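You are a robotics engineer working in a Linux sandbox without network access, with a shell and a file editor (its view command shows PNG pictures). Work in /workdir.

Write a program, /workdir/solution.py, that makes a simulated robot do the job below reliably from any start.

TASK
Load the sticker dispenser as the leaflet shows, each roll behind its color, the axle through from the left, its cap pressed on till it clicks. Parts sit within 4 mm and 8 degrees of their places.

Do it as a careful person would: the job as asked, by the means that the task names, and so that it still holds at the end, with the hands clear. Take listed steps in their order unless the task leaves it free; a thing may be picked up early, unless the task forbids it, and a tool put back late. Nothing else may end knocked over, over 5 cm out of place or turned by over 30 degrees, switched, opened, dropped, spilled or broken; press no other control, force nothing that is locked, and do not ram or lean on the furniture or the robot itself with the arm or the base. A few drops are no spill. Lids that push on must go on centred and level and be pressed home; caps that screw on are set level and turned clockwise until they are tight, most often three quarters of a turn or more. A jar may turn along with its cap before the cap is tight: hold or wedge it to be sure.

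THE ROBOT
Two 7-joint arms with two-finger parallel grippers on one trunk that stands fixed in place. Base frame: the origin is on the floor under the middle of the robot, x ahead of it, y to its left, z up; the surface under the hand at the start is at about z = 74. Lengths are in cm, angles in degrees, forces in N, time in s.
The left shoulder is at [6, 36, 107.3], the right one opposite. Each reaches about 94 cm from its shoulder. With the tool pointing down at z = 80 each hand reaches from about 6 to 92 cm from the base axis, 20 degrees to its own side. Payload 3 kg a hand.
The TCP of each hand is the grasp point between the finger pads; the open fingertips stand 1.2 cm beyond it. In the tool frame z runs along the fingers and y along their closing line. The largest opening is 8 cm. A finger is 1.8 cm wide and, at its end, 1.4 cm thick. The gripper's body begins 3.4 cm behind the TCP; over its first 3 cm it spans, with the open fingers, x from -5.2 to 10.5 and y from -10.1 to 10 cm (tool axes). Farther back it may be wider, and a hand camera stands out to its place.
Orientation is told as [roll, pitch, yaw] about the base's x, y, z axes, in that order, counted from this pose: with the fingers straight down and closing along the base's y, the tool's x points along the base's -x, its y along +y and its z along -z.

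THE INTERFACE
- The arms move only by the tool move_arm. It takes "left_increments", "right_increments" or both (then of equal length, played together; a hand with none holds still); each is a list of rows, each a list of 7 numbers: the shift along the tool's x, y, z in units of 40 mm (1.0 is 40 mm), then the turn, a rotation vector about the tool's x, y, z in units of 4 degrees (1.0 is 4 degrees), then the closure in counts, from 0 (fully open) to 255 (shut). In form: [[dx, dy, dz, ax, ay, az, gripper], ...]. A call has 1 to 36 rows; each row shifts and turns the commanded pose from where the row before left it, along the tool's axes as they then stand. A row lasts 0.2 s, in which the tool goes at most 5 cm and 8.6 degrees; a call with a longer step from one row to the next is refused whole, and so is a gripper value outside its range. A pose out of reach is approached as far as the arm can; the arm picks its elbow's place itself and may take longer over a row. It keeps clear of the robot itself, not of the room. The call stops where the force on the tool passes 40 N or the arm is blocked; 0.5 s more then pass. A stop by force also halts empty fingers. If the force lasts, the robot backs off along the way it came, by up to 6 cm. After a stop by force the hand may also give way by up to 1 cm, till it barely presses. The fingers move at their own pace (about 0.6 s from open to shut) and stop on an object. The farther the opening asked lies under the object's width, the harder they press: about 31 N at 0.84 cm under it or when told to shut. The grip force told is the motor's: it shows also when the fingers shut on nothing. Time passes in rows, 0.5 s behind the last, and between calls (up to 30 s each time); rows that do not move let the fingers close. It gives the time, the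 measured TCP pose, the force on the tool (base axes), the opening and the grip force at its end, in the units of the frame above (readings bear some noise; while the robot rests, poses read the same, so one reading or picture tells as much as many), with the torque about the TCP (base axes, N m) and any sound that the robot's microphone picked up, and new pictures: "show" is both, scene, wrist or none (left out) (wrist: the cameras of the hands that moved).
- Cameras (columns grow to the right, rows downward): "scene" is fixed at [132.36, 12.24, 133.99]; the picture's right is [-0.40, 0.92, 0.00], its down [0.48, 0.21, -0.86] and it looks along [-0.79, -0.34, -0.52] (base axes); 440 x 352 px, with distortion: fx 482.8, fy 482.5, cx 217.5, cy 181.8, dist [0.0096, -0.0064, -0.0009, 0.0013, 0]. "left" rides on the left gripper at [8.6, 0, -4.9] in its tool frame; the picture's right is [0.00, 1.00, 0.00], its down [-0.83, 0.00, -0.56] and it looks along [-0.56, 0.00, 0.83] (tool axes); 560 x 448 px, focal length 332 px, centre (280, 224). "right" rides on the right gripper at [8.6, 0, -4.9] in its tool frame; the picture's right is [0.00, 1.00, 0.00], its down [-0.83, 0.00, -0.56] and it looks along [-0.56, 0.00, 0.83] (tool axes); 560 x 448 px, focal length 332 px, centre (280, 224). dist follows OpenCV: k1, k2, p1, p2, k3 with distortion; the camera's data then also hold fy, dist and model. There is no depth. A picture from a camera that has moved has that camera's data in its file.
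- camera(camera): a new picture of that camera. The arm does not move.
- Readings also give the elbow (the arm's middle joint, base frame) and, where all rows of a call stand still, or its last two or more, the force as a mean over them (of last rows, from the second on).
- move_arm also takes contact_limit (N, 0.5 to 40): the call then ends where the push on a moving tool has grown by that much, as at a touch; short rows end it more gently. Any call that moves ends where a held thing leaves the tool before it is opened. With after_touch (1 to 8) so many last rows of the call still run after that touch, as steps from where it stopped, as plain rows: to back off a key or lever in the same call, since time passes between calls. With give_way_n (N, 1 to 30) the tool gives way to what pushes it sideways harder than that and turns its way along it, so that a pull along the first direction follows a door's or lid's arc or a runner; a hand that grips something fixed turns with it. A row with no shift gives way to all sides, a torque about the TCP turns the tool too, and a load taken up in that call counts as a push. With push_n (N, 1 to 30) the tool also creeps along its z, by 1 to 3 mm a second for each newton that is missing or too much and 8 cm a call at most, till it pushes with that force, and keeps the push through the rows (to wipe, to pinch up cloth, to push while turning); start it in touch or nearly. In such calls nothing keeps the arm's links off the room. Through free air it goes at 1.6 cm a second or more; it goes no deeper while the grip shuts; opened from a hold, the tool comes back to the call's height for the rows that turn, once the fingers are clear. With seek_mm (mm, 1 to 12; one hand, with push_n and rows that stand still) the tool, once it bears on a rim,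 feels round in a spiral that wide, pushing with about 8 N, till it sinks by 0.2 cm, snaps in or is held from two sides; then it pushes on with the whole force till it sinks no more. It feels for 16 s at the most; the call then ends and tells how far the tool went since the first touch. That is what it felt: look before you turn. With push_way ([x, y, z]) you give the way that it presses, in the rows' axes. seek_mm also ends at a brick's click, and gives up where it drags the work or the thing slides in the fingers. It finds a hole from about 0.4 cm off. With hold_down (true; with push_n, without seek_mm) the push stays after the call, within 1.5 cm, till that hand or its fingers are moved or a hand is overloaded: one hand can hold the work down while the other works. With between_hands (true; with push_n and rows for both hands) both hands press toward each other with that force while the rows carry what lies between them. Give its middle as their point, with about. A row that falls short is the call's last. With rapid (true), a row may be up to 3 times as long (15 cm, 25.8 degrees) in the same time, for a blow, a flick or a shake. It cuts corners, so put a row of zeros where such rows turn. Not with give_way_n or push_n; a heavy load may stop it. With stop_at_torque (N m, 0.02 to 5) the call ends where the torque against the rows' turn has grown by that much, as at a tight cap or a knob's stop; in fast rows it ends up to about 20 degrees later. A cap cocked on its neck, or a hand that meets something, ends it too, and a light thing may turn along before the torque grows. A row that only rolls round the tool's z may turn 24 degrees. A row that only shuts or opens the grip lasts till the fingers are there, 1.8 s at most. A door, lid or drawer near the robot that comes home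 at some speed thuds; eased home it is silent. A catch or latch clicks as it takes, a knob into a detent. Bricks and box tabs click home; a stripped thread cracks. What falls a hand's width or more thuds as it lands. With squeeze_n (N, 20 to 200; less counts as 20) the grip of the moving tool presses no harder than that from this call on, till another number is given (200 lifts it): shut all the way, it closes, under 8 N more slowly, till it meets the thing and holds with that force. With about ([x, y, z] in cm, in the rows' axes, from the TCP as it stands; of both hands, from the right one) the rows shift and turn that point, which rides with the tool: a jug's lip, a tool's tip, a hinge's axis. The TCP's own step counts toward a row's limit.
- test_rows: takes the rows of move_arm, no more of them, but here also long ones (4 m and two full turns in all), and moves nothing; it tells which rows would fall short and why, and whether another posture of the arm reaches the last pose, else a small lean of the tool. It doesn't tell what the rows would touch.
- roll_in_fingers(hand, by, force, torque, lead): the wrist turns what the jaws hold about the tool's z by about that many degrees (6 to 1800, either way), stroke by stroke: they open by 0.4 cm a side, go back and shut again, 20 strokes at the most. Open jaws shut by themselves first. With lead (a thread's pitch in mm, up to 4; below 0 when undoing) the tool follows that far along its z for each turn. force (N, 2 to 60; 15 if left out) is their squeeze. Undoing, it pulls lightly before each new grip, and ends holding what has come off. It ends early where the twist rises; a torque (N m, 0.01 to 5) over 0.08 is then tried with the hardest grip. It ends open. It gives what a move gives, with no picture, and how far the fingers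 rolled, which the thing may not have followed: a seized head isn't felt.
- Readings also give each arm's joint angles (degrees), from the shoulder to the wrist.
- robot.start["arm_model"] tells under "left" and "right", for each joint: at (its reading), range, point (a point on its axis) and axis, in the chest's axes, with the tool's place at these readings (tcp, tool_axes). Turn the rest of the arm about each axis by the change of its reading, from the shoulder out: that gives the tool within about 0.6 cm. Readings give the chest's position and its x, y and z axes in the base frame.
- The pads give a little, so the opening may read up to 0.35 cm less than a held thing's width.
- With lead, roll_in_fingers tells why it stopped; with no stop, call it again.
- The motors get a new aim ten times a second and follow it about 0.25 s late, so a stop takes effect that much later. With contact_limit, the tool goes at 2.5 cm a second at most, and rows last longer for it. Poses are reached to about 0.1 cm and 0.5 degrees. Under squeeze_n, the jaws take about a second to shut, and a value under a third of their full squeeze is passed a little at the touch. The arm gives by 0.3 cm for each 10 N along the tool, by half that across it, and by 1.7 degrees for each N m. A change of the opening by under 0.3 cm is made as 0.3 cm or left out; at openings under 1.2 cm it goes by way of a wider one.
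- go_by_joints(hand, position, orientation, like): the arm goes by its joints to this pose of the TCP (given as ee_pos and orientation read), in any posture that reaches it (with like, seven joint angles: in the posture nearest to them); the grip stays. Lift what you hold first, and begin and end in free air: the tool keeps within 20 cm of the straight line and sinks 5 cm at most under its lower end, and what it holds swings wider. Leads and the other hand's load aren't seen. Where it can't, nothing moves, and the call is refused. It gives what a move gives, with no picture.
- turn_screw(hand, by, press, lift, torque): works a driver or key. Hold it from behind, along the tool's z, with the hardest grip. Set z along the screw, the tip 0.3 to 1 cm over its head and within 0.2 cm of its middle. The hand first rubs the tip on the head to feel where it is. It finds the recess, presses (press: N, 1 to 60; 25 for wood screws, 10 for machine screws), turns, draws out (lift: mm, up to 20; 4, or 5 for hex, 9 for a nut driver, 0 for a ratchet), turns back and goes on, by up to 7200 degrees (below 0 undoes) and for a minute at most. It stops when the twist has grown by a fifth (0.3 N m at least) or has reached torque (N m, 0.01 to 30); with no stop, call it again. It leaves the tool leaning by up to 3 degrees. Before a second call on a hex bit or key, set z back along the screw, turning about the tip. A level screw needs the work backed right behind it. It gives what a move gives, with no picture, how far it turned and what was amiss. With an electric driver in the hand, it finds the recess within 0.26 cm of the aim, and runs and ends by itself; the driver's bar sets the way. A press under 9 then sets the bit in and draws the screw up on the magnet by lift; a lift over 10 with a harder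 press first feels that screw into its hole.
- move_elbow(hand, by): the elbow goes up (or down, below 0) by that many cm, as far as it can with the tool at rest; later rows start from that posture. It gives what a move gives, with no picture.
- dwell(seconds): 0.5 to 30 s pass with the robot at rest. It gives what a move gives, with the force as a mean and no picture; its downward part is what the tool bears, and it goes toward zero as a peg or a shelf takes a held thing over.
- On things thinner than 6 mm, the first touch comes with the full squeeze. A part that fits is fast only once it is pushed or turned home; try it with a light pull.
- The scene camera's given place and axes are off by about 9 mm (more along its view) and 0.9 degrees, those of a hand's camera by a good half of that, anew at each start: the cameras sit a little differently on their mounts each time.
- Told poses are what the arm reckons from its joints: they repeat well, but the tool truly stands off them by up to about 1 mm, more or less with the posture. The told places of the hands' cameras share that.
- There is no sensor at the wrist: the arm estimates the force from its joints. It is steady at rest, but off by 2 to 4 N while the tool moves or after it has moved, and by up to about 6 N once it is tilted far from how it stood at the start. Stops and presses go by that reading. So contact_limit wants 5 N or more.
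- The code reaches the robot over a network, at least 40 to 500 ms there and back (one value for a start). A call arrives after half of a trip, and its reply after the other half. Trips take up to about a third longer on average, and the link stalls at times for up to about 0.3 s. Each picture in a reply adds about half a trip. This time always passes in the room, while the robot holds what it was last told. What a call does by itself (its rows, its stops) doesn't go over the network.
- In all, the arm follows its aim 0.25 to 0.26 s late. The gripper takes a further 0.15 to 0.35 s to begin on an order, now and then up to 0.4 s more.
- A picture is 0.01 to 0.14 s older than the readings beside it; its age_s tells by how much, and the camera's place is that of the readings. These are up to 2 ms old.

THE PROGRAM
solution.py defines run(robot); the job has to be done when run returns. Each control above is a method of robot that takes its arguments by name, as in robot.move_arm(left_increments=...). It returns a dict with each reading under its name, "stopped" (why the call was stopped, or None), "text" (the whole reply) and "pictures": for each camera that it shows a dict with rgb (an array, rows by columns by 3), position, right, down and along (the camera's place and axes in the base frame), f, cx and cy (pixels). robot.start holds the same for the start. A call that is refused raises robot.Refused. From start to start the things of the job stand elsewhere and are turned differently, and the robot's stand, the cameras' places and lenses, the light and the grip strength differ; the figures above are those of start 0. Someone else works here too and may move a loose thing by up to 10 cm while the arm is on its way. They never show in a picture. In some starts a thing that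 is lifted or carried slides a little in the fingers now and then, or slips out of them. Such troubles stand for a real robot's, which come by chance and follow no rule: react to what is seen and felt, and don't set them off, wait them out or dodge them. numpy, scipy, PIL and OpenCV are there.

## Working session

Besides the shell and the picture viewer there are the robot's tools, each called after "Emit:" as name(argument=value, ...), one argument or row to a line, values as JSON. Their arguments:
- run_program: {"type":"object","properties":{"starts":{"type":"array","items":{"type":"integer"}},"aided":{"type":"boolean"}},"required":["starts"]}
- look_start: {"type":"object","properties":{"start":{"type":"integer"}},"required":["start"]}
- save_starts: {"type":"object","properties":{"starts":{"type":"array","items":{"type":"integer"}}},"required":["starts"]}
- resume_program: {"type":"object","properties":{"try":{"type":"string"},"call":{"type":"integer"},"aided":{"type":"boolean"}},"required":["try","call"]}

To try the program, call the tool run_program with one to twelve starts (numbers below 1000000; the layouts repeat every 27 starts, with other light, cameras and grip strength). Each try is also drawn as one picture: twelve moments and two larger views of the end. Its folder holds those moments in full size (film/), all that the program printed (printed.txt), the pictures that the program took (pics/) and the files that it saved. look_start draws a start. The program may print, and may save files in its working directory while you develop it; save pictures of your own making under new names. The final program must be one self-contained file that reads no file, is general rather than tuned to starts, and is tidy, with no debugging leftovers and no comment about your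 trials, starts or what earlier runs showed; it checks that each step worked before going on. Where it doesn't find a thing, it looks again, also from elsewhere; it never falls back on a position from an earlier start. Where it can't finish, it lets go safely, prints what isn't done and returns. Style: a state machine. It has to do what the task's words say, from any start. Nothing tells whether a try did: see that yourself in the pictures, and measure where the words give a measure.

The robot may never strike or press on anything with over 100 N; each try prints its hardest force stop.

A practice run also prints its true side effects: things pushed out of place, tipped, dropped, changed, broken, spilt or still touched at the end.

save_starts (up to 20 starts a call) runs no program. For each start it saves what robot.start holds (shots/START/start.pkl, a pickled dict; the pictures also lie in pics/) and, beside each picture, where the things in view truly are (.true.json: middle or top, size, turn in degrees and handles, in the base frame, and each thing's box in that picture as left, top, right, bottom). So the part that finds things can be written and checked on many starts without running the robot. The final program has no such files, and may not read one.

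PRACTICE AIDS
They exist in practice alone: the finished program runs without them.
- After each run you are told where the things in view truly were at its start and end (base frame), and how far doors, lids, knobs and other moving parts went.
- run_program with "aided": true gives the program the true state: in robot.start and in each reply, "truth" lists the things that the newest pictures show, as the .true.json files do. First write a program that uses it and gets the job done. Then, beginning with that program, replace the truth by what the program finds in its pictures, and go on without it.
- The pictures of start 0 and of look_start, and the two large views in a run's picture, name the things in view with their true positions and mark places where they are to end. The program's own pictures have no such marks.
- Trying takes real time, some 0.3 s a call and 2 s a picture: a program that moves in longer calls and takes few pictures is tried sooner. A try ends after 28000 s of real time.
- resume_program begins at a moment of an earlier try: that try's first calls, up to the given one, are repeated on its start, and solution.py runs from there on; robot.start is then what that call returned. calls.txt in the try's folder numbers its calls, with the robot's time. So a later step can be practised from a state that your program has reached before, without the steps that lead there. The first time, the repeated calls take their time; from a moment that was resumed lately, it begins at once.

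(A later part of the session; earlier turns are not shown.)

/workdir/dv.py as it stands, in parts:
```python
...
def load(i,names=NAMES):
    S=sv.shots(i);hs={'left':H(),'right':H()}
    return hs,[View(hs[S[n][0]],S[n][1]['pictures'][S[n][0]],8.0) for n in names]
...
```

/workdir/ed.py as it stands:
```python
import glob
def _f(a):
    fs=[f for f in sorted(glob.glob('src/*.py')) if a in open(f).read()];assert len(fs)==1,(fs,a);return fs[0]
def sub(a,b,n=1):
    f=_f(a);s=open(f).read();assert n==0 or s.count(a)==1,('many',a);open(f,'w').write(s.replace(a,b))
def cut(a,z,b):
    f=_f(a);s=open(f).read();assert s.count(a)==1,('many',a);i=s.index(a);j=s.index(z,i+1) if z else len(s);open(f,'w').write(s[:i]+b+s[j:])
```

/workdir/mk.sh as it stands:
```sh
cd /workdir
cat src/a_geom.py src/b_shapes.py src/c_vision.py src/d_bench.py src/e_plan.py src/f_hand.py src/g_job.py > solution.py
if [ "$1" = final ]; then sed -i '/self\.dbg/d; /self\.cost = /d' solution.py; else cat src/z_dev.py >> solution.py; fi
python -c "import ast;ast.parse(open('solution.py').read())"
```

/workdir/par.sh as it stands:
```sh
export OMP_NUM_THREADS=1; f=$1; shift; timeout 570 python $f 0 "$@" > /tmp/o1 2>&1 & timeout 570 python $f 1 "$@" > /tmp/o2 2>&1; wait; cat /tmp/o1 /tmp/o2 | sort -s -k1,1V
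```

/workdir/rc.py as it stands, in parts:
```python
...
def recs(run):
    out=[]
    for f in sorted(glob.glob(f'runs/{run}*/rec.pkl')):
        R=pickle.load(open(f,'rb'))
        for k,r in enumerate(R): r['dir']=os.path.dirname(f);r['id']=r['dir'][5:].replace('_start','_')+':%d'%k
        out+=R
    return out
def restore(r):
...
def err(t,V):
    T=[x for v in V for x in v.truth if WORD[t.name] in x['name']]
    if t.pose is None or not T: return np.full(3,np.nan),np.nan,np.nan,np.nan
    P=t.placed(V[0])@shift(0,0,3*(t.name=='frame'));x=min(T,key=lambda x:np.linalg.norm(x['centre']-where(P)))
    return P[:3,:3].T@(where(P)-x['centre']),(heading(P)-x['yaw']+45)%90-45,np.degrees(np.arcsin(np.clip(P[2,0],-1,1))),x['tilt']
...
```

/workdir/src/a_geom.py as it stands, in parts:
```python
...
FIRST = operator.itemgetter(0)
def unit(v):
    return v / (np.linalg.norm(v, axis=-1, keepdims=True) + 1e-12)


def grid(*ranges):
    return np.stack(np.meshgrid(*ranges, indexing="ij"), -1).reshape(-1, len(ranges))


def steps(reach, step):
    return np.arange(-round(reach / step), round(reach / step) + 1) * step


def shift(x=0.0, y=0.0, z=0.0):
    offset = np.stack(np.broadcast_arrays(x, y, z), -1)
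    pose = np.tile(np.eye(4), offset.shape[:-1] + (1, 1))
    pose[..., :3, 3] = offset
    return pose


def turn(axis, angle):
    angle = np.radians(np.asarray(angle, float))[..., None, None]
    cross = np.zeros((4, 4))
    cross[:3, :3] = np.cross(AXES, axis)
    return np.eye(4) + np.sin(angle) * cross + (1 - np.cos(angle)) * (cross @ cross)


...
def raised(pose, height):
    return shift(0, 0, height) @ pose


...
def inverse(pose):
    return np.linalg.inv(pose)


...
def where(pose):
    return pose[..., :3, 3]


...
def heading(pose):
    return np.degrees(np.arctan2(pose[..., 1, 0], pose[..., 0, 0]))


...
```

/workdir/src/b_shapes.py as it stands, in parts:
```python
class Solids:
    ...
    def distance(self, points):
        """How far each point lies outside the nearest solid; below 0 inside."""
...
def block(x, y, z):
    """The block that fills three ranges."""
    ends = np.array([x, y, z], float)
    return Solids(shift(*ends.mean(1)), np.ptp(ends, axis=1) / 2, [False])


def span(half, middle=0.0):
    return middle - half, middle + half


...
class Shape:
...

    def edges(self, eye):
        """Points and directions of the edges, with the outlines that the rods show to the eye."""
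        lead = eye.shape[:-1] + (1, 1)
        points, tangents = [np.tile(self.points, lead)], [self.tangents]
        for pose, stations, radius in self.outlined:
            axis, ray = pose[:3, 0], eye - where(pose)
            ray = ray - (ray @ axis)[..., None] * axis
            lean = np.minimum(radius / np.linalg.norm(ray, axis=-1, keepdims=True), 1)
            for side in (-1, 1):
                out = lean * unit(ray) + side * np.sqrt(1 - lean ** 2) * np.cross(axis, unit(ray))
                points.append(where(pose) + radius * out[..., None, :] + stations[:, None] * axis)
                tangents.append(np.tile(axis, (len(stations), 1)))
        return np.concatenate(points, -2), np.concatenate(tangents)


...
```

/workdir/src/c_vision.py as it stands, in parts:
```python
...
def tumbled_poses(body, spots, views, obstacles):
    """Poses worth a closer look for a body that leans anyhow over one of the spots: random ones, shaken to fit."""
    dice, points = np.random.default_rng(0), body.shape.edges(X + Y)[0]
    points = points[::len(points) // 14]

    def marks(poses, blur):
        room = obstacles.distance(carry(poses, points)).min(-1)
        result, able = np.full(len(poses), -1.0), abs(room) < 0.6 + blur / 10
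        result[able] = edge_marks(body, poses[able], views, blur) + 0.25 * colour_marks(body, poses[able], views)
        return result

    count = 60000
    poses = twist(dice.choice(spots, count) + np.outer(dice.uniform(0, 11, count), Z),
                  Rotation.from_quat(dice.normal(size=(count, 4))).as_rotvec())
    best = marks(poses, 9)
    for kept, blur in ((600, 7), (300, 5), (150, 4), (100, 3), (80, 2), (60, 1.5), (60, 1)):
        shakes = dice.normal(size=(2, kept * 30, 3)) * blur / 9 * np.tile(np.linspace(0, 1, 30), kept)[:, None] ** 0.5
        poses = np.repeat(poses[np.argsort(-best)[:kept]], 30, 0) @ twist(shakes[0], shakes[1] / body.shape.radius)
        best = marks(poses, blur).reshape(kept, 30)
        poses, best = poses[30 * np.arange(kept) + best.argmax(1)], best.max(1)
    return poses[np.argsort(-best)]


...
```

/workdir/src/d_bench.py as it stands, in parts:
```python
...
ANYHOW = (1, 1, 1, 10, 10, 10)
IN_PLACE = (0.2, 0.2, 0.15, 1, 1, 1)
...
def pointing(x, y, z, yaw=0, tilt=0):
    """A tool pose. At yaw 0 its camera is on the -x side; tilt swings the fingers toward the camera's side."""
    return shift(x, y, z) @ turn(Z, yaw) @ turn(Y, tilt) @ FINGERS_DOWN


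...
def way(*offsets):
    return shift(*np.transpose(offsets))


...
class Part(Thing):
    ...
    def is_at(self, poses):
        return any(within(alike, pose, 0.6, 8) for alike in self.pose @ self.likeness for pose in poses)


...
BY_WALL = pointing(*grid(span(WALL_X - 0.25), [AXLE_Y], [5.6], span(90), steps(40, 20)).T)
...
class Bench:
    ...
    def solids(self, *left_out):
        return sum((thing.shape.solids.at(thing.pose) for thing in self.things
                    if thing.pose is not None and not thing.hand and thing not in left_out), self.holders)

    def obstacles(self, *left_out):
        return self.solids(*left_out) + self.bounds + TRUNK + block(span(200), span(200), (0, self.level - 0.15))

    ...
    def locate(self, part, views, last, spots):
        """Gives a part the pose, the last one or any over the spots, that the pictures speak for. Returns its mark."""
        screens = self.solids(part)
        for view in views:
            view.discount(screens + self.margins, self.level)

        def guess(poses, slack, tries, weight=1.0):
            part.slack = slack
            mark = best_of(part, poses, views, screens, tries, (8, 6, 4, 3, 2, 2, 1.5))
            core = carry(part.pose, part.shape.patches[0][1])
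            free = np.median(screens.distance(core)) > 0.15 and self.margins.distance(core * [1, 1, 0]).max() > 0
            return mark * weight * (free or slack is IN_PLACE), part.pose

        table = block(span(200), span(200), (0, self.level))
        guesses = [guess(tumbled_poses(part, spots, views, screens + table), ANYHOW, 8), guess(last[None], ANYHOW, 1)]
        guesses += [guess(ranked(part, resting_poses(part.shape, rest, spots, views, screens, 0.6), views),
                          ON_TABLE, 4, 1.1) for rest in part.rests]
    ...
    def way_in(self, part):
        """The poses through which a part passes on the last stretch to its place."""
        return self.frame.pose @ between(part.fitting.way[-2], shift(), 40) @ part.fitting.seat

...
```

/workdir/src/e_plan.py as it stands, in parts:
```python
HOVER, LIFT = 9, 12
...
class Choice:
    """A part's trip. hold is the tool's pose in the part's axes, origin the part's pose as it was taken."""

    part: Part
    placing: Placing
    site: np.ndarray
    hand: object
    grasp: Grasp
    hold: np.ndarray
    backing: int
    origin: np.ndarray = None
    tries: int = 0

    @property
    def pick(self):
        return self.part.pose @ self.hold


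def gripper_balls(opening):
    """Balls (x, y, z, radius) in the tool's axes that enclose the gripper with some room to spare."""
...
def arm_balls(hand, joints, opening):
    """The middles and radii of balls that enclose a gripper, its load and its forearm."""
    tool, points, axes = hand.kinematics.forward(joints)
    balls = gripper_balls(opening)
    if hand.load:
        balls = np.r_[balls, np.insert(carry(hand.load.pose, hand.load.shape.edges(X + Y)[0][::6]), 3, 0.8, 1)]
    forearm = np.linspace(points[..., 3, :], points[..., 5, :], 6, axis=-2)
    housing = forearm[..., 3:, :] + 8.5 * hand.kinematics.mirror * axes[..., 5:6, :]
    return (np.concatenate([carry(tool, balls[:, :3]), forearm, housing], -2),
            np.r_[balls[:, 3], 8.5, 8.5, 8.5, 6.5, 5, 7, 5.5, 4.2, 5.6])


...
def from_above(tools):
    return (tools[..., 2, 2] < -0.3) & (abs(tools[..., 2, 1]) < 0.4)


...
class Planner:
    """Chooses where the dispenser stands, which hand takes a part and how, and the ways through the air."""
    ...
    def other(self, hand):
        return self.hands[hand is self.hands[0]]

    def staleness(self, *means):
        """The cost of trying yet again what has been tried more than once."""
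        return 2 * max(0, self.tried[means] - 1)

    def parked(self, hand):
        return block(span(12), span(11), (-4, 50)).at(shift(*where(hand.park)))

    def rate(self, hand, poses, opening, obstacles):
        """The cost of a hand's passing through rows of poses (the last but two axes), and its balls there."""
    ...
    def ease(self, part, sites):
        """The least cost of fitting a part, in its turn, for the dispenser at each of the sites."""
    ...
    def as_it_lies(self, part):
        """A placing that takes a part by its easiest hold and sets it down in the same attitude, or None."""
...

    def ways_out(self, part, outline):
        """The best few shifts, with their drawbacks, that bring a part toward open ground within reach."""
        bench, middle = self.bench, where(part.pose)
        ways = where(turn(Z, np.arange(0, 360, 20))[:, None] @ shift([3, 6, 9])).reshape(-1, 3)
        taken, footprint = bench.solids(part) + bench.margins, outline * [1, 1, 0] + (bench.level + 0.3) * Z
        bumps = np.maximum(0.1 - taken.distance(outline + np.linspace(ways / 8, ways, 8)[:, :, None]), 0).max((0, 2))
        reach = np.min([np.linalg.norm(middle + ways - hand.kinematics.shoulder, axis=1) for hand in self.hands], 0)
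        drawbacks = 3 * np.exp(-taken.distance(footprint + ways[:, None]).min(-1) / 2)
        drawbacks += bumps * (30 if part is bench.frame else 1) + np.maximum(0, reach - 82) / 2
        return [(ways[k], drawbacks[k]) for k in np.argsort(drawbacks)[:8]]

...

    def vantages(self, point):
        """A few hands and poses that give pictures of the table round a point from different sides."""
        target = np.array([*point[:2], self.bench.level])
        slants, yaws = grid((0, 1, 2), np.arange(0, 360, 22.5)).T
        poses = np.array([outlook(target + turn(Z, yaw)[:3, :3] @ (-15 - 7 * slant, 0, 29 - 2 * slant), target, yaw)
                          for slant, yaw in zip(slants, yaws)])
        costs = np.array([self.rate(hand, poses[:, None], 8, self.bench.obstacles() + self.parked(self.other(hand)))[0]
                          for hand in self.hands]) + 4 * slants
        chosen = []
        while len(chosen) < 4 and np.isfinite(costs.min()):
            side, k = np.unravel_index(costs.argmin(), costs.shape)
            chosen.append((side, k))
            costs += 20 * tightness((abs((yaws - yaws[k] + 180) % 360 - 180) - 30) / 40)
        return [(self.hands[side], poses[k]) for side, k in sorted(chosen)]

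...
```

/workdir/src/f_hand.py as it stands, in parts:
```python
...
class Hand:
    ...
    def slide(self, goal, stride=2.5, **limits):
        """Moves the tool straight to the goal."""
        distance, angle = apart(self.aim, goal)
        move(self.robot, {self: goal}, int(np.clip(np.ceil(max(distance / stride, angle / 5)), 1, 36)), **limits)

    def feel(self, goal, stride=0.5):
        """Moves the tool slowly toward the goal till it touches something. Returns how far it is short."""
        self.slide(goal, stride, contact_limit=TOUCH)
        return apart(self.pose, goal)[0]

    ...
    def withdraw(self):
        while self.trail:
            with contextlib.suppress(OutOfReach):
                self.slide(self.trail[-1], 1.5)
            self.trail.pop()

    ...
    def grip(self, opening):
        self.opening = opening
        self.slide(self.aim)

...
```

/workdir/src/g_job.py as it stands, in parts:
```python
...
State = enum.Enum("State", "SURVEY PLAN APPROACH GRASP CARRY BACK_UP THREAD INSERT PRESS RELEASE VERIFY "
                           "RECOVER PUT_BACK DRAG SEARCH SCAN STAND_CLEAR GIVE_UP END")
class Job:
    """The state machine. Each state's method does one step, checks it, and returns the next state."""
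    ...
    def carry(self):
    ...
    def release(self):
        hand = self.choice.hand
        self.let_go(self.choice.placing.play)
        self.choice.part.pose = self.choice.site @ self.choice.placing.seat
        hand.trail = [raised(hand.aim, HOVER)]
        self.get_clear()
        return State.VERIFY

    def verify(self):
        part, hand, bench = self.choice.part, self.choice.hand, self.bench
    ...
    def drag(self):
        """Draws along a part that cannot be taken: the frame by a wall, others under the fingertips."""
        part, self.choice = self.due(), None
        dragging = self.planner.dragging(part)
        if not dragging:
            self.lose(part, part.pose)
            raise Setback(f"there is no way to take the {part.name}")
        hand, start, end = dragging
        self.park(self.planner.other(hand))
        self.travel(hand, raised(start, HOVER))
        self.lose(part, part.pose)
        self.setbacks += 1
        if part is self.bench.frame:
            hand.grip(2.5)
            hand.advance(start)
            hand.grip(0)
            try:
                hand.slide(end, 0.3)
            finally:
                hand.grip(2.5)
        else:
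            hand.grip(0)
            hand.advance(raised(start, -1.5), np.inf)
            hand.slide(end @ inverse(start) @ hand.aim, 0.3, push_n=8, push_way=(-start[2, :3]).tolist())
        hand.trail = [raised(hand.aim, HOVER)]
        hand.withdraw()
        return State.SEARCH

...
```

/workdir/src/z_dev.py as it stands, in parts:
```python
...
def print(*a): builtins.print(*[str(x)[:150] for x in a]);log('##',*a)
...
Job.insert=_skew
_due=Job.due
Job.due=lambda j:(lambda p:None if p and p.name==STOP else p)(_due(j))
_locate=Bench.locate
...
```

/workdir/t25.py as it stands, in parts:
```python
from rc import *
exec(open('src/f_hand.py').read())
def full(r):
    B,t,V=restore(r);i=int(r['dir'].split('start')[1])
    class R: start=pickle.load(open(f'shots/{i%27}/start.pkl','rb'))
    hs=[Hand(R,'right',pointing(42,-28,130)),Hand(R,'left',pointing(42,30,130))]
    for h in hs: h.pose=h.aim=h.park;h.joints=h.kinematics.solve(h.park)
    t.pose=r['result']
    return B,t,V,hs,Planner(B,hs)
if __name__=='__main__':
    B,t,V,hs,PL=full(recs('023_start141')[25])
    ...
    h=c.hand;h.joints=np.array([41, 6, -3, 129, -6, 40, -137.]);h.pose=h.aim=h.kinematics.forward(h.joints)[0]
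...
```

View /workdir/v/a.png

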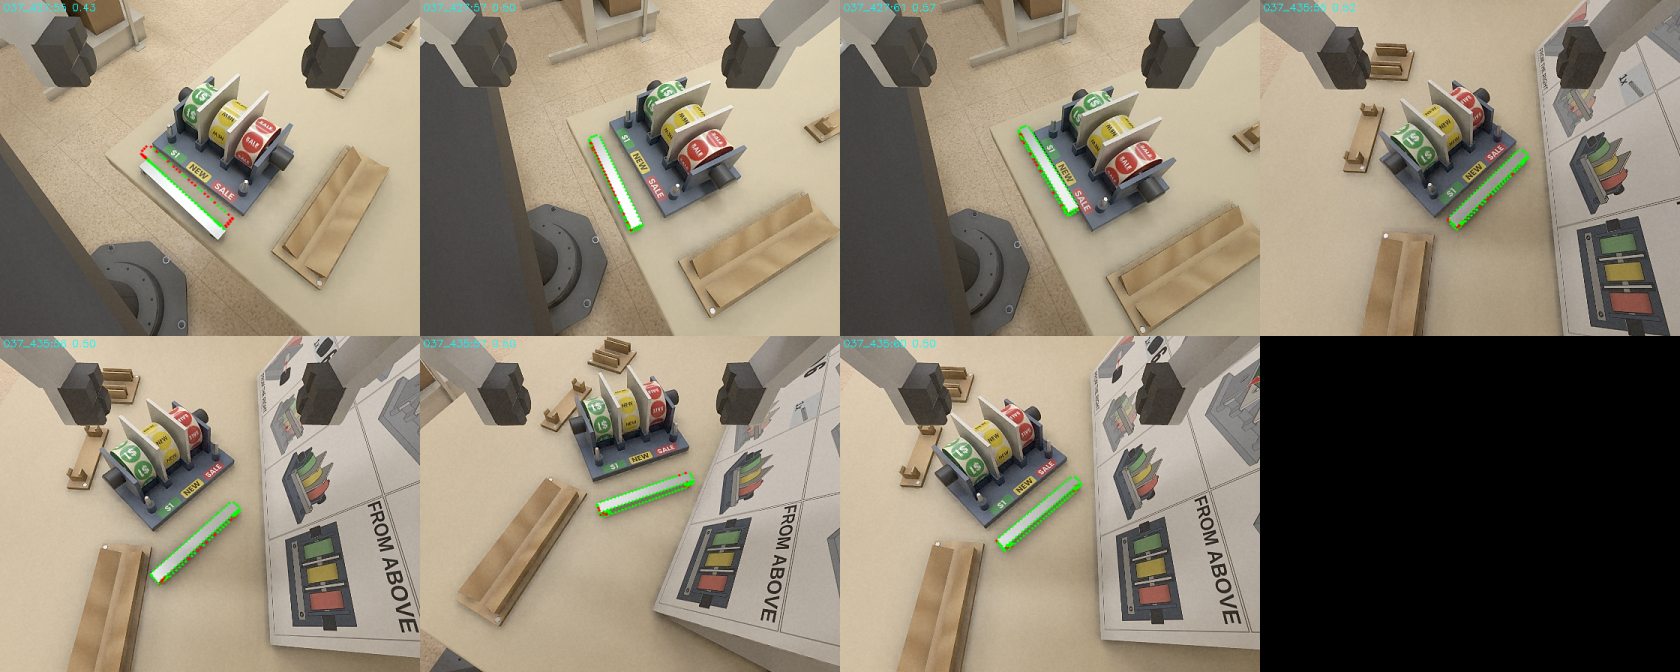

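```bash
cd /workdir && cat t21.py; grep -n "dragging\|push_n" mock.py t*.py | head; cat > q.py <<'E'
from ed import *
cut('''    def ways_out(self, part, outline):''','''    def vantages(self''','''    def ways_out(self, part):
        """The best few rows of moves over the table, with their costs, that get a part to where it can be taken."""
        bench, middle, outline = self.bench, where(part.pose), carry(part.pose, part.shape.outline)
        bearings, lengths, spins = grid(np.arange(0, 360, 20), (1, 3, 6, 9), steps(80, 40)).T[..., None]
        shares = np.linspace(0, 1, 7)
        moves = shift(*middle) @ turn(Z, bearings) @ shift(lengths * shares) @ turn(Z, spins * shares - bearings)
        moves, taken = moves @ shift(*-middle), bench.solids(part) + bench.margins
        bumps = np.sqrt((taken.distance(carry(moves, outline)) < 0.2).mean(-1)).sum(-1)
        ends = carry(moves[:, -1], outline * [1, 1, 0] + (bench.level + 0.3) * Z)
        reach = np.min([np.linalg.norm(ends.mean(1) - hand.kinematics.shoulder, axis=1) for hand in self.hands], 0)
        costs = 30 * bumps + 3 * np.exp(-taken.distance(ends).min(-1) / 2) + np.maximum(0, reach - 82) / 2
        best = np.argsort(costs)[:120]
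        moves, costs, then = moves[best], (costs + abs(spins[:, 0]) / 80)[best], np.full(len(best), 10.0)
        for hand, grasp in itertools.product(self.hands, part.holds or part.fitting.grasps):
            picks = part.pose @ part.likeness @ grasp.pose
            picks = moves[:, -1:] @ picks[from_above(picks)][:4]
            takings = self.rate(hand, picks[:, :, None], grasp.opening + 1, bench.obstacles(part))[0]
            then = np.minimum(then, takings.min(1, initial=np.inf))
        return [(moves[k, ::2], (costs + then)[k]) for k in np.argsort(costs + then)[:8]]

    def dragging(self, part):
        """A hand and the poses through which it can drag a part: in, if it is nearly in, else out. Or None."""
        bench, middle, outline = self.bench, where(part.pose), carry(part.pose, part.shape.outline)
        ways, options = [], [(np.inf, None)]
        if part is bench.frame:
            starts = part.pose @ BY_WALL
        else:
            spots = np.r_[[middle], middle + 0.6 * (outline - middle)[::len(outline) // 12]]
            turns = grid(np.arange(0, 360, 30), (0, -28, 28)).T
            starts = (shift(*spots.T)[:, None] @ pointing(0, 0, 0.5, *turns) @ shift(0, 0, -1.2)).reshape(-1, 4, 4)
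            if part.is_at(bench.way_in(part)) and not self.staleness(part):
                ways = [(way(0 * Z, 1.6 * (where(bench.way_in(part)[-1]) - middle) * [1, 1, 0]), 0)]
                self.tried[part,] += 1
        for hand, (moves, cost) in itertools.product(self.hands, ways or self.ways_out(part)):
            poses = np.r_[way(HOVER * Z), moves] @ starts[:, None]
            costs = self.rate(hand, poses, 0, bench.obstacles(part) + self.parked(self.other(hand)))[0]
            costs += np.linalg.norm(where(starts) - middle, axis=1) / 2 + 2 * cost
            costs += 10 * np.maximum(0, (starts[:, :3, 2] * unit(where(poses[:, -1]) - where(starts))).sum(1))
            options.append((costs.min(), (hand, *poses[costs.argmin(), 1:])))
        return min(options, key=FIRST)[1]

''')
sub('''    def edges(self, eye):
        """Points and directions''','''    @property
    def outline(self):
        return self.edges(X + Y)[0]

    def edges(self, eye):
        """Points and directions''')
sub("np.random.default_rng(0), body.shape.edges(X + Y)[0]","np.random.default_rng(0), body.shape.outline")
sub("hand.load.shape.edges(X + Y)[0][::6]","hand.load.shape.outline[::6]")
sub("hand, start, end = dragging","hand, start, *onward = dragging")
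cut('''            try:
                hand.slide(end, 0.3)''','''        hand.trail = [raised(hand.aim, HOVER)]
        hand.withdraw()
        return State.SEARCH

    def search''','''            try:
                for pose in onward:
                    hand.slide(pose, 0.3)
            finally:
                hand.grip(2.5)
        else:
            hand.trail = [hand.aim]
            hand.feel(raised(start, -1.5), 0.25)
            for pose in onward:
                goal = raised(pose, where(hand.aim)[2] - where(pose)[2])
                hand.slide(goal, 0.3, push_n=8, push_way=(-pose[2, :3]).tolist())
''')
sub('''        screens = self.solids(part)
        for view in views:
            view.discount''','''        screens = self.solids(part)
        supports = screens + block(span(200), span(200), (0, self.level))
        for view in views:
            view.discount''')
sub('''            return mark * weight * (free or slack is IN_PLACE), part.pose

        table = block(span(200), span(200), (0, self.level))
        guesses = [guess(tumbled_poses(part, spots, views, screens + table), ANYHOW, 8), guess(last[None], ANYHOW, 1)]
''','''            afloat = slack is ANYHOW and supports.distance(carry(part.pose, part.shape.outline)).min() > 0.8
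            return mark * weight * (free and not afloat or slack is IN_PLACE), part.pose

        guesses = [guess(tumbled_poses(part, spots, views, supports), ANYHOW, 8), guess(last[None], ANYHOW, 1)]
''')
E
python q.py; cat > t50.py <<'E'
from t25 import *
half=int(sys.argv[1])
for a in sys.argv[2:][half::2]:
    run,k=a.split(':');B,t,V,hs,PL=full(recs(run.replace('_','_start'))[int(k)])
    for it in range(3):
        t0=time.process_time();d=PL.dragging(t)
        if not d: print(a,'none');break
        h,s,*on=d;M=on[-1]@inverse(s);p0=t.pose;t.pose=M@t.pose
        ok=PL.as_it_lies(t) is not None if t is not B.frame else np.isfinite(PL.ease(t,t.pose[None]))[0]
        print(a,t.name,h.side,'from',where(p0)[:2],'by',(where(t.pose)-where(p0))[:2],'%.0f'%heading(M),'contact',where(inverse(p0)@s),'takeable',ok,'%.0fs'%(time.process_time()-t0))
        if ok: break
E
grep -lE "^DRAG" runs/*/log.txt | while read f; do awk -v f=$f '/^LOCATE/{k=$2} /^DRAG/{if(k!="")print f":"k}' $f; done | sed 's/runs.//; s/_start/_/; s/.log.txt//' > /tmp/dr; cat /tmp/dr | tr '\n' ' '; sh par.sh t50.py $(grep -v "^01" /tmp/dr)
```

```text
from rc import *
import re
def cases(runs,maxper=3):
    out=[];seen=collections.Counter()
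    for run in runs:
        for r in recs(run):
            if 'middle' not in r: continue
            T=[x for v in r['views'] for x in v['truth'] if WORD[r['name']] in x['name']]
            key=(r['dir'],r['name'],r['reach']>30,str(sorted({str(x['centre']) for x in T})))
            near=T and min(np.linalg.norm((x['centre'][:2]-np.array(r['middle'])[:2])) for x in T)<r['reach']
            seen[key,bool(near)]+=1
            if seen[key,bool(near)]<=maxper: out.append(r)
    return out
if __name__=='__main__':
  for r in cases(sys.argv[3:],int(sys.argv[2]))[int(sys.argv[1])::2]:
    if not re.search(os.environ.get('ONLY',''),r['name']): continue
    B,t,V=restore(r);t.pose=None;t0=time.time()
    m=B.locate(t,V,r.get('last',shift(*r['middle'][:2],80)),B.ground(.6,r['middle'],r['reach']))
    print(r['id'],t.name,len(V),r['reach'],'%.0fs %.2f'%(time.time()-t0,m),str(B.dbg).replace('np.float64(','').replace(')',''),'e%.1f'%np.linalg.norm(err(t,V)[0]),t.pose[2,:3],flush=True)
mock.py:44:            if 'push_n' in a or s.state=='drag' and s.gap[h]==0 and job.bench.frame in job.lost:
t32.py:9:        d=PL.dragging(t);s='NONE' if not d else 'drag %s at %s by %s z%s'%(d[0].side,where(d[1])-where(t.pose),(where(d[2])-where(d[1]))[:2],d[1][:3,2])
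t50.py:10:  t.pose=pose;PL.tried.clear();h,a,b=PL.dragging(t);print(h.side,(inverse(seat)@a)[:3].round(2).tolist(),where(inverse(seat)@b))
028_161:3 028_161:4 028_161:5 028_161:6 028_161:9 028_164:11 028_168:5 028_168:6 028_168:7 028_168:8 028_168:9 030_171:21 030_172:10 030_173:14 031_179:1 034_417:1 034_417:2 034_417:3 036_414:45 037_414:53 037_427:57 037_427:58 037_427:59 037_427:60 037_435:55 037_435:56 037_435:57 037_435:58 037_435:59 037_437:55 037_437:56 028_161:3 left plate left from [67.56 14.43] by [-5.64  2.05] -80 contact [ 1.63  0.8  -1.02] takeable True 3s
028_161:4 left plate right from [66.   15.04] by [-8.46  3.08] -40 contact [ 1.57 -2.02 -1.79] takeable True 3s
028_161:5 left plate left from [63.45 16.74] by [-4.5   7.79] 40 contact [ 1.57 -1.99  2.04] takeable True 3s
028_161:6 left plate left from [62.28 17.7 ] by [-1.56  8.86] -0 contact [ 1.82 -2.1   0.83] takeable True 3s
028_161:9 left plate left from [63.06 32.89] by [-0.77 -0.64] 0 contact [ 1.7 -0.  -0. ] takeable True 3s
028_164:11 left plate right from [ 71.96 -33.47] by [4.5  7.79] -0 contact [0.36 3.45 1.22] takeable True 3s
028_168:5 left plate right from [69.27 -6.71] by [-1.5  2.6] -0 contact [ 1.48  0.18 -0.08] takeable True 3s
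028_168:6 left plate right from [68.4  -6.11] by [-2.3   1.93] -40 contact [ 1.69  0.01 -0.15] takeable True 3s
028_168:7 left plate right from [67.52 -5.68] by [-0.77  0.64] -0 contact [-1.82 -0.23  0.07] takeable False 3s
028_168:7 left plate right from [66.75 -5.04] by [-1.  0.] 0 contact [-1.82 -0.23  0.07] takeable False 3s
028_168:7 left plate right from [65.75 -5.04] by [1. 0.] 0 contact [-1.82 -0.23  0.07] takeable False 3s
028_168:8 left plate right from [62.79 -3.99] by [-2.82 -1.03] 40 contact [ 1.82  0.42 -0.15] takeable False 3s
028_168:8 left plate right from [59.97 -5.02] by [-3.  0.] 0 contact [ 1.82  0.42 -0.15] takeable False 3s
028_168:8 left plate right from [56.97 -5.02] by [-0.94 -0.34] 0 contact [ 1.82  0.42 -0.15] takeable False 3s
028_168:9 left plate right from [57.89 -3.92] by [ 0.94 -0.34] 0 contact [ 1.82  0.42 -0.15] takeable False 3s
028_168:9 left plate right from [58.83 -4.26] by [-1.  0.] 0 contact [ 1.82  0.42 -0.15] takeable False 3s
028_168:9 left plate right from [57.83 -4.26] by [1. 0.] 0 contact [ 1.82  0.42 -0.15] takeable False 3s
030_171:21 none
030_172:10 right plate left from [85.64  1.06] by [-1.56  8.86] -0 contact [ 1.68  0.02 -1.29] takeable True 2s
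030_173:14 right plate left from [83.53 -3.38] by [-1.56  8.86] 80 contact [-0.42  1.01  1.06] takeable False 2s
030_173:14 right plate left from [81.97  5.48] by [-8.46  3.08] 0 contact [-0.29 -0.86 -0.19] takeable False 2s
030_173:14 right plate left from [73.51  8.56] by [ 0.17 -0.98] 0 contact [-0.11  0.16  0.82] takeable False 3s
031_179:1 frame left from [85.78 -0.72] by [-6.89 -5.79] 0 contact [-5.8  1.4  5.6] takeable True 2s
034_417:1 frame right from [ 88.06 -21.41] by [-9.  0.] -0 contact [-5.8  1.4  5.6] takeable True 2s
034_417:2 frame right from [ 87.5  -21.24] by [-9.  0.] 0 contact [-5.8  1.4  5.6] takeable True 1s
034_417:3 frame right from [ 86.96 -21.15] by [-9.  0.] 0 contact [-5.8  1.4  5.6] takeable True 2s
036_414:45 guide bar right from [34.38 -6.11] by [0.25 0.63] -0 contact [-0.38 -0.95  1.13] takeable False 1s
036_414:45 guide bar left from [34.63 -5.48] by [-0.15 -0.38] -0 contact [-0.1  -1.    1.13] takeable False 1s
036_414:45 guide bar left from [34.48 -5.86] by [-4.6   3.86] 0 contact [ 0.18 -0.9   1.13] takeable True 4s
037_414:53 guide bar right from [34.57 -6.44] by [-0.2   0.69] -0 contact [-0.38 -0.94  1.14] takeable False 1s
037_414:53 guide bar left from [34.37 -5.75] by [ 0.12 -0.42] 0 contact [ 0.18 -0.89  1.14] takeable False 1s
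037_414:53 guide bar left from [34.49 -6.16] by [-4.6   3.86] 0 contact [ 0.18 -0.89  1.14] takeable True 4s
037_427:57 guide bar right from [28.97 -8.53] by [1.5 2.6] -0 contact [-0.45  1.98  0.06] takeable False 4s
037_427:57 guide bar left from [30.47 -5.93] by [-0.52  2.95] -0 contact [-0.17  1.98  0.14] takeable True 4s
037_427:58 guide bar right from [30.34 -5.96] by [-0.52  2.95] -0 contact [ 0.16  1.98 -0.89] takeable True 4s
037_427:59 guide bar left from [30.93 -8.75] by [-0.77  0.64] 0 contact [-0.12  1.98 -0.98] takeable False 4s
037_427:59 guide bar right from [30.17 -8.1 ] by [0.17 0.98] -0 contact [ 0.16  1.98 -0.89] takeable False 4s
037_427:59 guide bar left from [30.34 -7.12] by [-0.52  2.95] -0 contact [-0.12  1.98 -0.98] takeable True 4s
037_427:60 guide bar left from [30.94 -5.82] by [-1.5  2.6] 0 contact [-0.08 -1.98  0.14] takeable True 4s
037_435:55 guide bar right from [ 51.4  -29.43] by [-9.  0.] -0 contact [-0.14  1.56 -0.55] takeable True 3s
037_435:56 guide bar right from [ 46.2  -28.34] by [-9. -0.] 40 contact [-0.16  1.56 -0.54] takeable True 3s
037_435:57 guide bar right from [ 48.33 -30.21] by [-8.46  3.08] 40 contact [0.01 1.14 0.12] takeable True 4s
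037_435:58 guide bar right from [ 51.1 -30.2] by [-6.  0.] -0 contact [0.01 1.91 0.29] takeable True 3s
037_435:59 guide bar right from [ 51.   -30.37] by [-0.94  0.34] -0 contact [ 0.26  0.85 -0.63] takeable False 3s
037_435:59 guide bar right from [ 50.06 -30.03] by [-9. -0.] 40 contact [-0.91  1.69 -0.63] takeable False 4s
037_435:59 guide bar left from [ 41.06 -30.03] by [-0.94  0.34] -0 contact [-0.03  1.59 -0.6 ] takeable False 3s
037_437:55 guide bar right from [47.2  -0.72] by [-0.26  0.39] -0 contact [ 0.03 -0.93  1.15] takeable False 1s
037_437:55 guide bar right from [46.94 -0.33] by [ 0.16 -0.24] -0 contact [ 0.03 -0.93  1.15] takeable False 1s
037_437:55 guide bar right from [47.1  -0.56] by [ 9. -0.] -0 contact [ 0.03 -0.93  1.15] takeable True 4s
037_437:56 guide bar right from [46.65 -0.51] by [0.62 0.06] -0 contact [-0.54  1.07 -1.09] takeable False 1s
037_437:56 guide bar left from [47.27 -0.45] by [-0.37 -0.04] 0 contact [-0.73  0.56 -1.27] takeable False 1s
037_437:56 guide bar right from [46.9  -0.49] by [ 9. -0.] -0 contact [-0.54  1.07 -1.09] takeable True 4s
```

```bash
cd /workdir && cat > q.py <<'E'
from ed import *
sub("(1, 3, 6, 9), steps(80, 40)","(2, 5, 9), steps(80, 40)")
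cut('''        best = np.argsort(costs)[:120]''','''        for hand, grasp in itertools.product(self.hands, part.holds or''','''        costs, then = costs + abs(spins[:, 0]) / 80, 35 - lengths[:, 0]
''')
E
python q.py; sh par.sh t50.py $(grep -v "^01\|414\|437" /tmp/dr) | sed 's/contact.*takeable//; s/  */ /g'
```

```text
028_161:3 left plate left from [67.56 14.43] by [-6.89 5.79] 40 True 3s
028_161:4 left plate right from [66. 15.04] by [-8.46 3.08] -40 True 3s
028_161:5 left plate left from [63.45 16.74] by [-4.5 7.79] 40 True 3s
028_161:6 left plate left from [62.28 17.7 ] by [-1.56 8.86] -0 True 3s
028_161:9 left plate left from [63.06 32.89] by [-1. -1.73] 0 True 3s
028_164:11 left plate right from [ 71.96 -33.47] by [4.5 7.79] -0 True 3s
028_168:5 left plate right from [69.27 -6.71] by [-0.35 1.97] -0 True 3s
028_168:6 left plate right from [68.4 -6.11] by [-1.53 1.29] -40 True 3s
028_168:7 left plate right from [67.52 -5.68] by [-1.88 0.68] -0 False 3s
028_168:7 left plate right from [65.64 -5. ] by [-9. -0.] 40 False 3s
028_168:7 left plate right from [56.64 -5. ] by [ 9. -0.] -40 False 4s
028_168:8 left plate right from [62.79 -3.99] by [-4.7 -1.71] 40 False 3s
028_168:8 left plate right from [58.09 -5.7 ] by [-1.88 0.68] -0 False 4s
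028_168:8 left plate right from [56.21 -5.02] by [ 9. -0.] -40 False 4s
028_168:9 left plate right from [57.89 -3.92] by [9. 0.] 40 False 3s
028_168:9 left plate right from [66.89 -3.92] by [-9. 0.] -40 False 3s
028_168:9 left plate right from [57.89 -3.92] by [9. 0.] 40 False 3s
030_171:21 none
030_172:10 right plate left from [85.64 1.06] by [-1.56 8.86] -0 True 3s
030_173:14 right plate left from [83.53 -3.38] by [-1.56 8.86] 80 False 2s
030_173:14 right plate left from [81.97 5.48] by [-8.46 3.08] 0 False 2s
030_173:14 right plate left from [73.51 8.56] by [-4.5 -7.79] 0 False 3s
031_179:1 frame left from [85.78 -0.72] by [-6.89 -5.79] 0 True 1s
034_417:1 frame right from [ 88.06 -21.41] by [-9. 0.] -0 True 2s
034_417:2 frame right from [ 87.5 -21.24] by [-9. 0.] 0 True 1s
034_417:3 frame right from [ 86.96 -21.15] by [-9. 0.] 0 True 1s
037_427:57 guide bar left from [28.97 -8.53] by [ 2.5 -4.33] -0 True 4s
037_427:58 guide bar right from [30.34 -5.96] by [-0.35 1.97] -0 True 4s
037_427:59 guide bar left from [30.93 -8.75] by [-0.87 4.92] -0 True 4s
037_427:60 guide bar left from [30.94 -5.82] by [-1. 1.73] 0 True 4s
037_435:55 guide bar right from [ 51.4 -29.43] by [-9. 0.] -0 True 4s
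037_435:56 guide bar right from [ 46.2 -28.34] by [-9. -0.] 40 True 4s
037_435:57 guide bar right from [ 48.33 -30.21] by [-8.46 3.08] 40 True 4s
037_435:58 guide bar right from [ 51.1 -30.2] by [-8.46 3.08] 40 True 4s
037_435:59 guide bar right from [ 51. -30.37] by [-8.46 3.08] 40 False 4s
037_435:59 guide bar left from [ 42.54 -27.3 ] by [-8.46 -3.08] 0 False 4s
037_435:59 guide bar left from [ 34.08 -30.37] by [9. 0.] 0 False 4s
```

```bash
cd /workdir && cat > t51.py <<'E'
from rc import *
out=[]
for run in('02','03'):
  for r in recs(run):
    if 'middle' not in r or r['result'] is None: continue
    r['views']=r['views'][:4];B,t,V=restore(r);t.pose=r['result'];e=np.linalg.norm(err(t,V)[0])
    d=(B.solids(t)+block(span(200),span(200),(0,B.level))).distance(carry(t.pose,t.shape.outline)).min()
    out.append(d)
    if d>.3: print(r['id'],t.name,'%.2f e%.1f gap %.2f'%(r['mark'],e,d))
print(len(out))
E
python t51.py; sed -n 1,80p mock.py | cut -c1-260
```

```text
020_132:1 frame 0.65 e0.2 gap 0.39
022_142:1 frame 0.54 e0.1 gap 0.39
023_141:1 frame 0.70 e0.1 gap 0.39
023_142:1 frame 0.63 e0.1 gap 0.39
023_142:3 frame 0.62 e0.1 gap 0.39
023_146:45 guide bar 0.32 e136.0 gap 0.92
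023_146:59 guide bar 0.38 e133.3 gap 1.08
023_149:8 right plate 0.26 e9.8 gap 0.64
023_149:12 right plate 0.27 e9.7 gap 0.75
023_149:14 right plate 0.28 e7.3 gap 1.38
023_149:16 right plate 0.16 e7.5 gap 0.55
023_149:18 right plate 0.29 e11.6 gap 0.84
023_149:21 right plate 0.43 e17.8 gap 0.82
023_149:26 right plate 0.29 e10.2 gap 0.39
023_149:30 right plate 0.27 e10.5 gap 0.92
028_162:9 left plate 0.16 e30.7 gap 0.71
028_162:11 left plate 0.18 e30.6 gap 0.45
028_162:16 left plate 0.33 e26.7 gap 0.71
028_162:22 left plate 0.40 e26.4 gap 0.32
028_164:4 left plate 0.24 e20.7 gap 0.80
028_164:7 left plate 0.42 e21.8 gap 0.33
028_164:9 left plate 0.36 e21.7 gap 0.34
028_164:12 left plate 0.35 e18.6 gap 0.80
028_164:15 left plate 0.35 e21.8 gap 0.36
028_166:1 frame 0.70 e0.1 gap 0.40
029_164:1 frame 0.69 e0.2 gap 0.39
029_164:3 frame 0.69 e0.2 gap 0.39
029_170:1 frame 0.82 e0.1 gap 0.39
030_171:8 right plate 0.71 e0.1 gap 0.32
030_171:20 green roll 0.44 e100.4 gap 0.68
030_174:28 green roll 0.36 e147.2 gap 0.57
030_175:1 frame 0.74 e0.0 gap 0.39
031_177:1 frame 0.56 e0.1 gap 0.39
031_177:59 guide bar 0.31 e30.6 gap 0.62
031_177:66 guide bar 0.29 e31.8 gap 0.70
031_178:37 cap 0.35 e43.6 gap 0.70
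031_179:1 frame 0.54 e0.1 gap 0.39
031_179:2 frame 0.51 e0.0 gap 0.39
031_182:1 frame 0.55 e0.2 gap 0.39
031_182:42 frame 0.41 e0.1 gap 0.39
031_182:56 frame 0.18 e1.6 gap 0.39
031_182:57 frame 0.21 e1.6 gap 0.39
031_182:58 frame 0.19 e1.5 gap 0.39
031_182:59 frame 0.21 e1.9 gap 0.39
031_182:60 frame 0.18 e2.0 gap 0.39
031_182:61 frame 0.20 e1.9 gap 0.39
031_182:62 frame 0.18 e2.0 gap 0.39
033_402:1 frame 0.60 e0.0 gap 0.39
033_408:1 frame 0.75 e0.1 gap 0.39
033_411:1 frame 0.61 e0.0 gap 0.39
034_416:44 axle 0.66 e0.1 gap 0.66
034_416:56 axle 0.66 e0.1 gap 0.45
034_416:62 axle 0.66 e0.2 gap 0.39
034_417:1 frame 0.72 e0.0 gap 0.39
034_417:2 frame 0.84 e0.1 gap 0.39
034_417:3 frame 0.77 e0.1 gap 0.39
034_417:4 frame 0.77 e0.1 gap 0.39
034_417:6 frame 0.76 e0.1 gap 0.39
036_414:45 guide bar 0.67 e0.0 gap 0.31
036_428:1 frame 0.56 e0.1 gap 0.39
036_428:3 frame 0.56 e0.1 gap 0.39
037_414:1 frame 0.72 e0.0 gap 0.39
037_414:53 guide bar 0.68 e0.1 gap 0.31
037_427:55 guide bar 0.43 e2.2 gap 1.11
037_437:1 frame 0.54 e0.1 gap 0.39
037_437:55 guide bar 0.56 e0.1 gap 0.32
496
import pickle,sys,time,os,builtins,traceback
for f in ('a_geom','b_shapes','c_vision','d_bench','e_plan','f_hand','g_job'): exec(compile(open(f'src/{f}.py').read(),f'src/{f}.py','exec'))
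np.set_printoptions(suppress=True,precision=1,linewidth=200)
KEY=['frame','leaflet','green','yellow','red','plate0','plate1','axle','cap','bar']
class Mock:
    class Refused(Exception): pass
    def __init__(s,i):
        s.start=pickle.load(open(f'shots/{i%27}/start.pkl','rb'));s.k={h:Kinematics(s.start,h) for h in('left','right')}
        s.j={h:np.array(s.start[h+'_joint angles']) for h in s.k};s.gap={h:8 for h in s.k};s.held={};s.n=0;s.minarm=99;s.hits=[]
    def pose(s,h): return s.k[h].forward(s.j[h])[0]
    def reply(s,text='',stopped=None,heard=None):
        r=dict(text=text,stopped=stopped,heard=heard);s.n+=1
        for h in s.k:
            P=s.pose(h);r.update({h+'_ee_pos':where(P),h+'_orientation':Rotation.from_matrix((P@FINGERS_DOWN)[:3,:3]).as_euler('xyz',degrees=True),h+'_joint angles':s.j[h],h+'_finger_gap':s.gap[h],h+'_wrist_force':[0,0,0]})
        return r
    def dwell(s,seconds): return s.reply()
    def hand(s,h): return next(x for x in s.job.hands if x.side==h)
    def check(s,h,path):
        job=s.job;H=s.hand(h);O=job.planner.other(H);B=job.bench
        m,r=arm_balls(H,path,s.gap[h]);mo,ro=arm_balls(O,s.j[O.side],s.gap[O.side])
        d=(np.linalg.norm(m[:,r>5,None]-mo[ro>5],axis=-1)-r[r>5,None]-ro[ro>5]).min()
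        if d<s.minarm: s.minarm,s.minwhere=d,s.state
        sol=sum((t.shape.solids.at(p) for t,p in s.true.items() if t not in [v[0] for v in s.held.values()] and not getattr(t,'seated',0) and not (s.state in('grasp','insert','thread','press','release','back_up','drag','put_back','recover') and t is not B.leaf
        c=clearance(sol,m,r).min()
        if c<-0.5: s.hits.append('%s:%s%.1f'%(s.state,h[0],c))
    def go_by_joints(s,hand,position,orientation,like):
        s.check(hand,np.linspace(s.j[hand],like,12));s.j[hand]=np.array(like);return s.reply()
    def move_arm(s,**a):
        text='';stop=None;job=s.job;heard=None
        for h,k in s.k.items():
            rows=a.get(h+'_increments')
            if not rows: continue
            P0=P=s.pose(h);path=[s.j[h]]
            for r in rows:
                P=P@twist(np.array(r[:3])*4,np.radians(r[3:6])*4)
                if 'contact_limit' in a and P[2,3]<P0[2,3] and P[2,3]-fingertips(np.degrees(np.arccos(-P[2,2]*.9999)))<job.bench.level-.05: stop='as was asked';break
                j=s.j[h]
                for _ in range(12):
                    j,miss=k.step(j,P,np.where(np.arange(7)==2,.6,1));j=np.clip(j,k.low+1,k.high-1)
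                    if miss<.01: break
                if miss>.2: text='out of reach';break
                s.j[h]=j;path.append(j)
            s.check(h,np.array(path[::3]+path[-1:]))
            if 'push_n' in a or s.state=='drag' and s.gap[h]==0 and job.bench.frame in job.lost:
                p=next(iter(job.lost));s.true[p]=shift(*(where(P)-where(P0))*.85)@s.true[p]
            o=8*(1-rows[-1][6]/255);c=job.choice
            if h in s.held:
                p,w,hold=s.held[h]
                if o>w:
                    del s.held[h];s.gap[h]=o;s.true[p]=s.pose(h)@hold
                    if s.state=='release': s.true[p]=c.site@shift(*s.rng.normal(size=2)*.15*(not job.assembling()))@c.placing.seat
            elif o==0 and s.state in('grasp','thread') and c.hand.side==h and s.gap[h]>0:
                s.held[h]=(c.part,c.grasp.width,inverse(s.pose(h))@s.true[c.part]);s.gap[h]=c.grasp.width
            else: s.gap[h]=o
        return s.reply(text,stop,'click' if s.state=='press' else None)
class V:
    def __init__(s,h): s.hand=h
Hand.look=lambda h:V(h)
def trial(i,seed,event,verbose=False,stop=None):
    R=Mock(i);job=R.job=Job(R);B=job.bench;R.rng=rng=np.random.default_rng([i,seed]);out=R.out=[]
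    m,P,tc,(lvl,ho,bo,dr,row)=pickle.load(open(f'v/cal_{i}.pkl','rb'));B.level=lvl
    B.holders,B.bounds,B.margins=(Solids(**d) for d in (ho,bo,dr))
    for k,t in zip(KEY,B.things): t.pose=t.home=P[k]
    R.true={t:t.pose for t in B.things}
    def track(t,v):
        for u in (B.plates if t in B.plates else [t]):
            for a in R.true[u]@t.likeness:
                if within(a,t.pose,1.2,10):
                    R.true[u]=R.true[t];t.pose=R.true[t]=a;return True
        return False
    def locate(t,v,l,sp): t.pose=R.true[t];return .6
    B.track,B.locate,B.is_mistaken,B.regauge,B.sits=track,locate,lambda *a:False,lambda *a:None,lambda *a:True
    def survey():
        for h in job.hands: R.j[h.side]=h.kinematics.solve(h.park);h.note(R.reply());h.aim=h.pose
        job.surveyed=True;return State.PLAN
    job.survey=survey
    site=job.planner.site
    def cached():
        f='/tmp/site_%d.pkl'%i
        if B.frame.pose is not P['frame']: return site()
```

```bash
cd /workdir && sed -i 's/s.true\[p\]=shift(\*(where(P)-where(P0))\*.85)@s.true\[p\]/s.true[p]=P@inverse(P0)@s.true[p]/' mock.py && cat mc.sh && cat > q.py <<'E'
from ed import *
sub('''_due=Job.due
''','''_site=Planner.site;FDRAG=True
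def _nosite(p):
    if FDRAG and 'fdrag' not in LAST: LAST['fdrag']=1;return None
    return _site(p)
Planner.site=_nosite
_due=Job.due
''')
E
python q.py; sh mk.sh; timeout 560 sh mc.sh frame "[1]" | cut -c1-200 | tail -20
```

```text
export OMP_NUM_THREADS=1; (python mock.py "$1" "$2" $(seq 100 2 126) > /tmp/m1 2>&1 & python mock.py "$1" "$2" $(seq 101 2 126) > /tmp/m2 2>&1; wait; sort -n /tmp/m1 /tmp/m2 | sed 's/  */ /g' > /tmp/mc; wc -l /tmp/mc)
27 /tmp/mc
```

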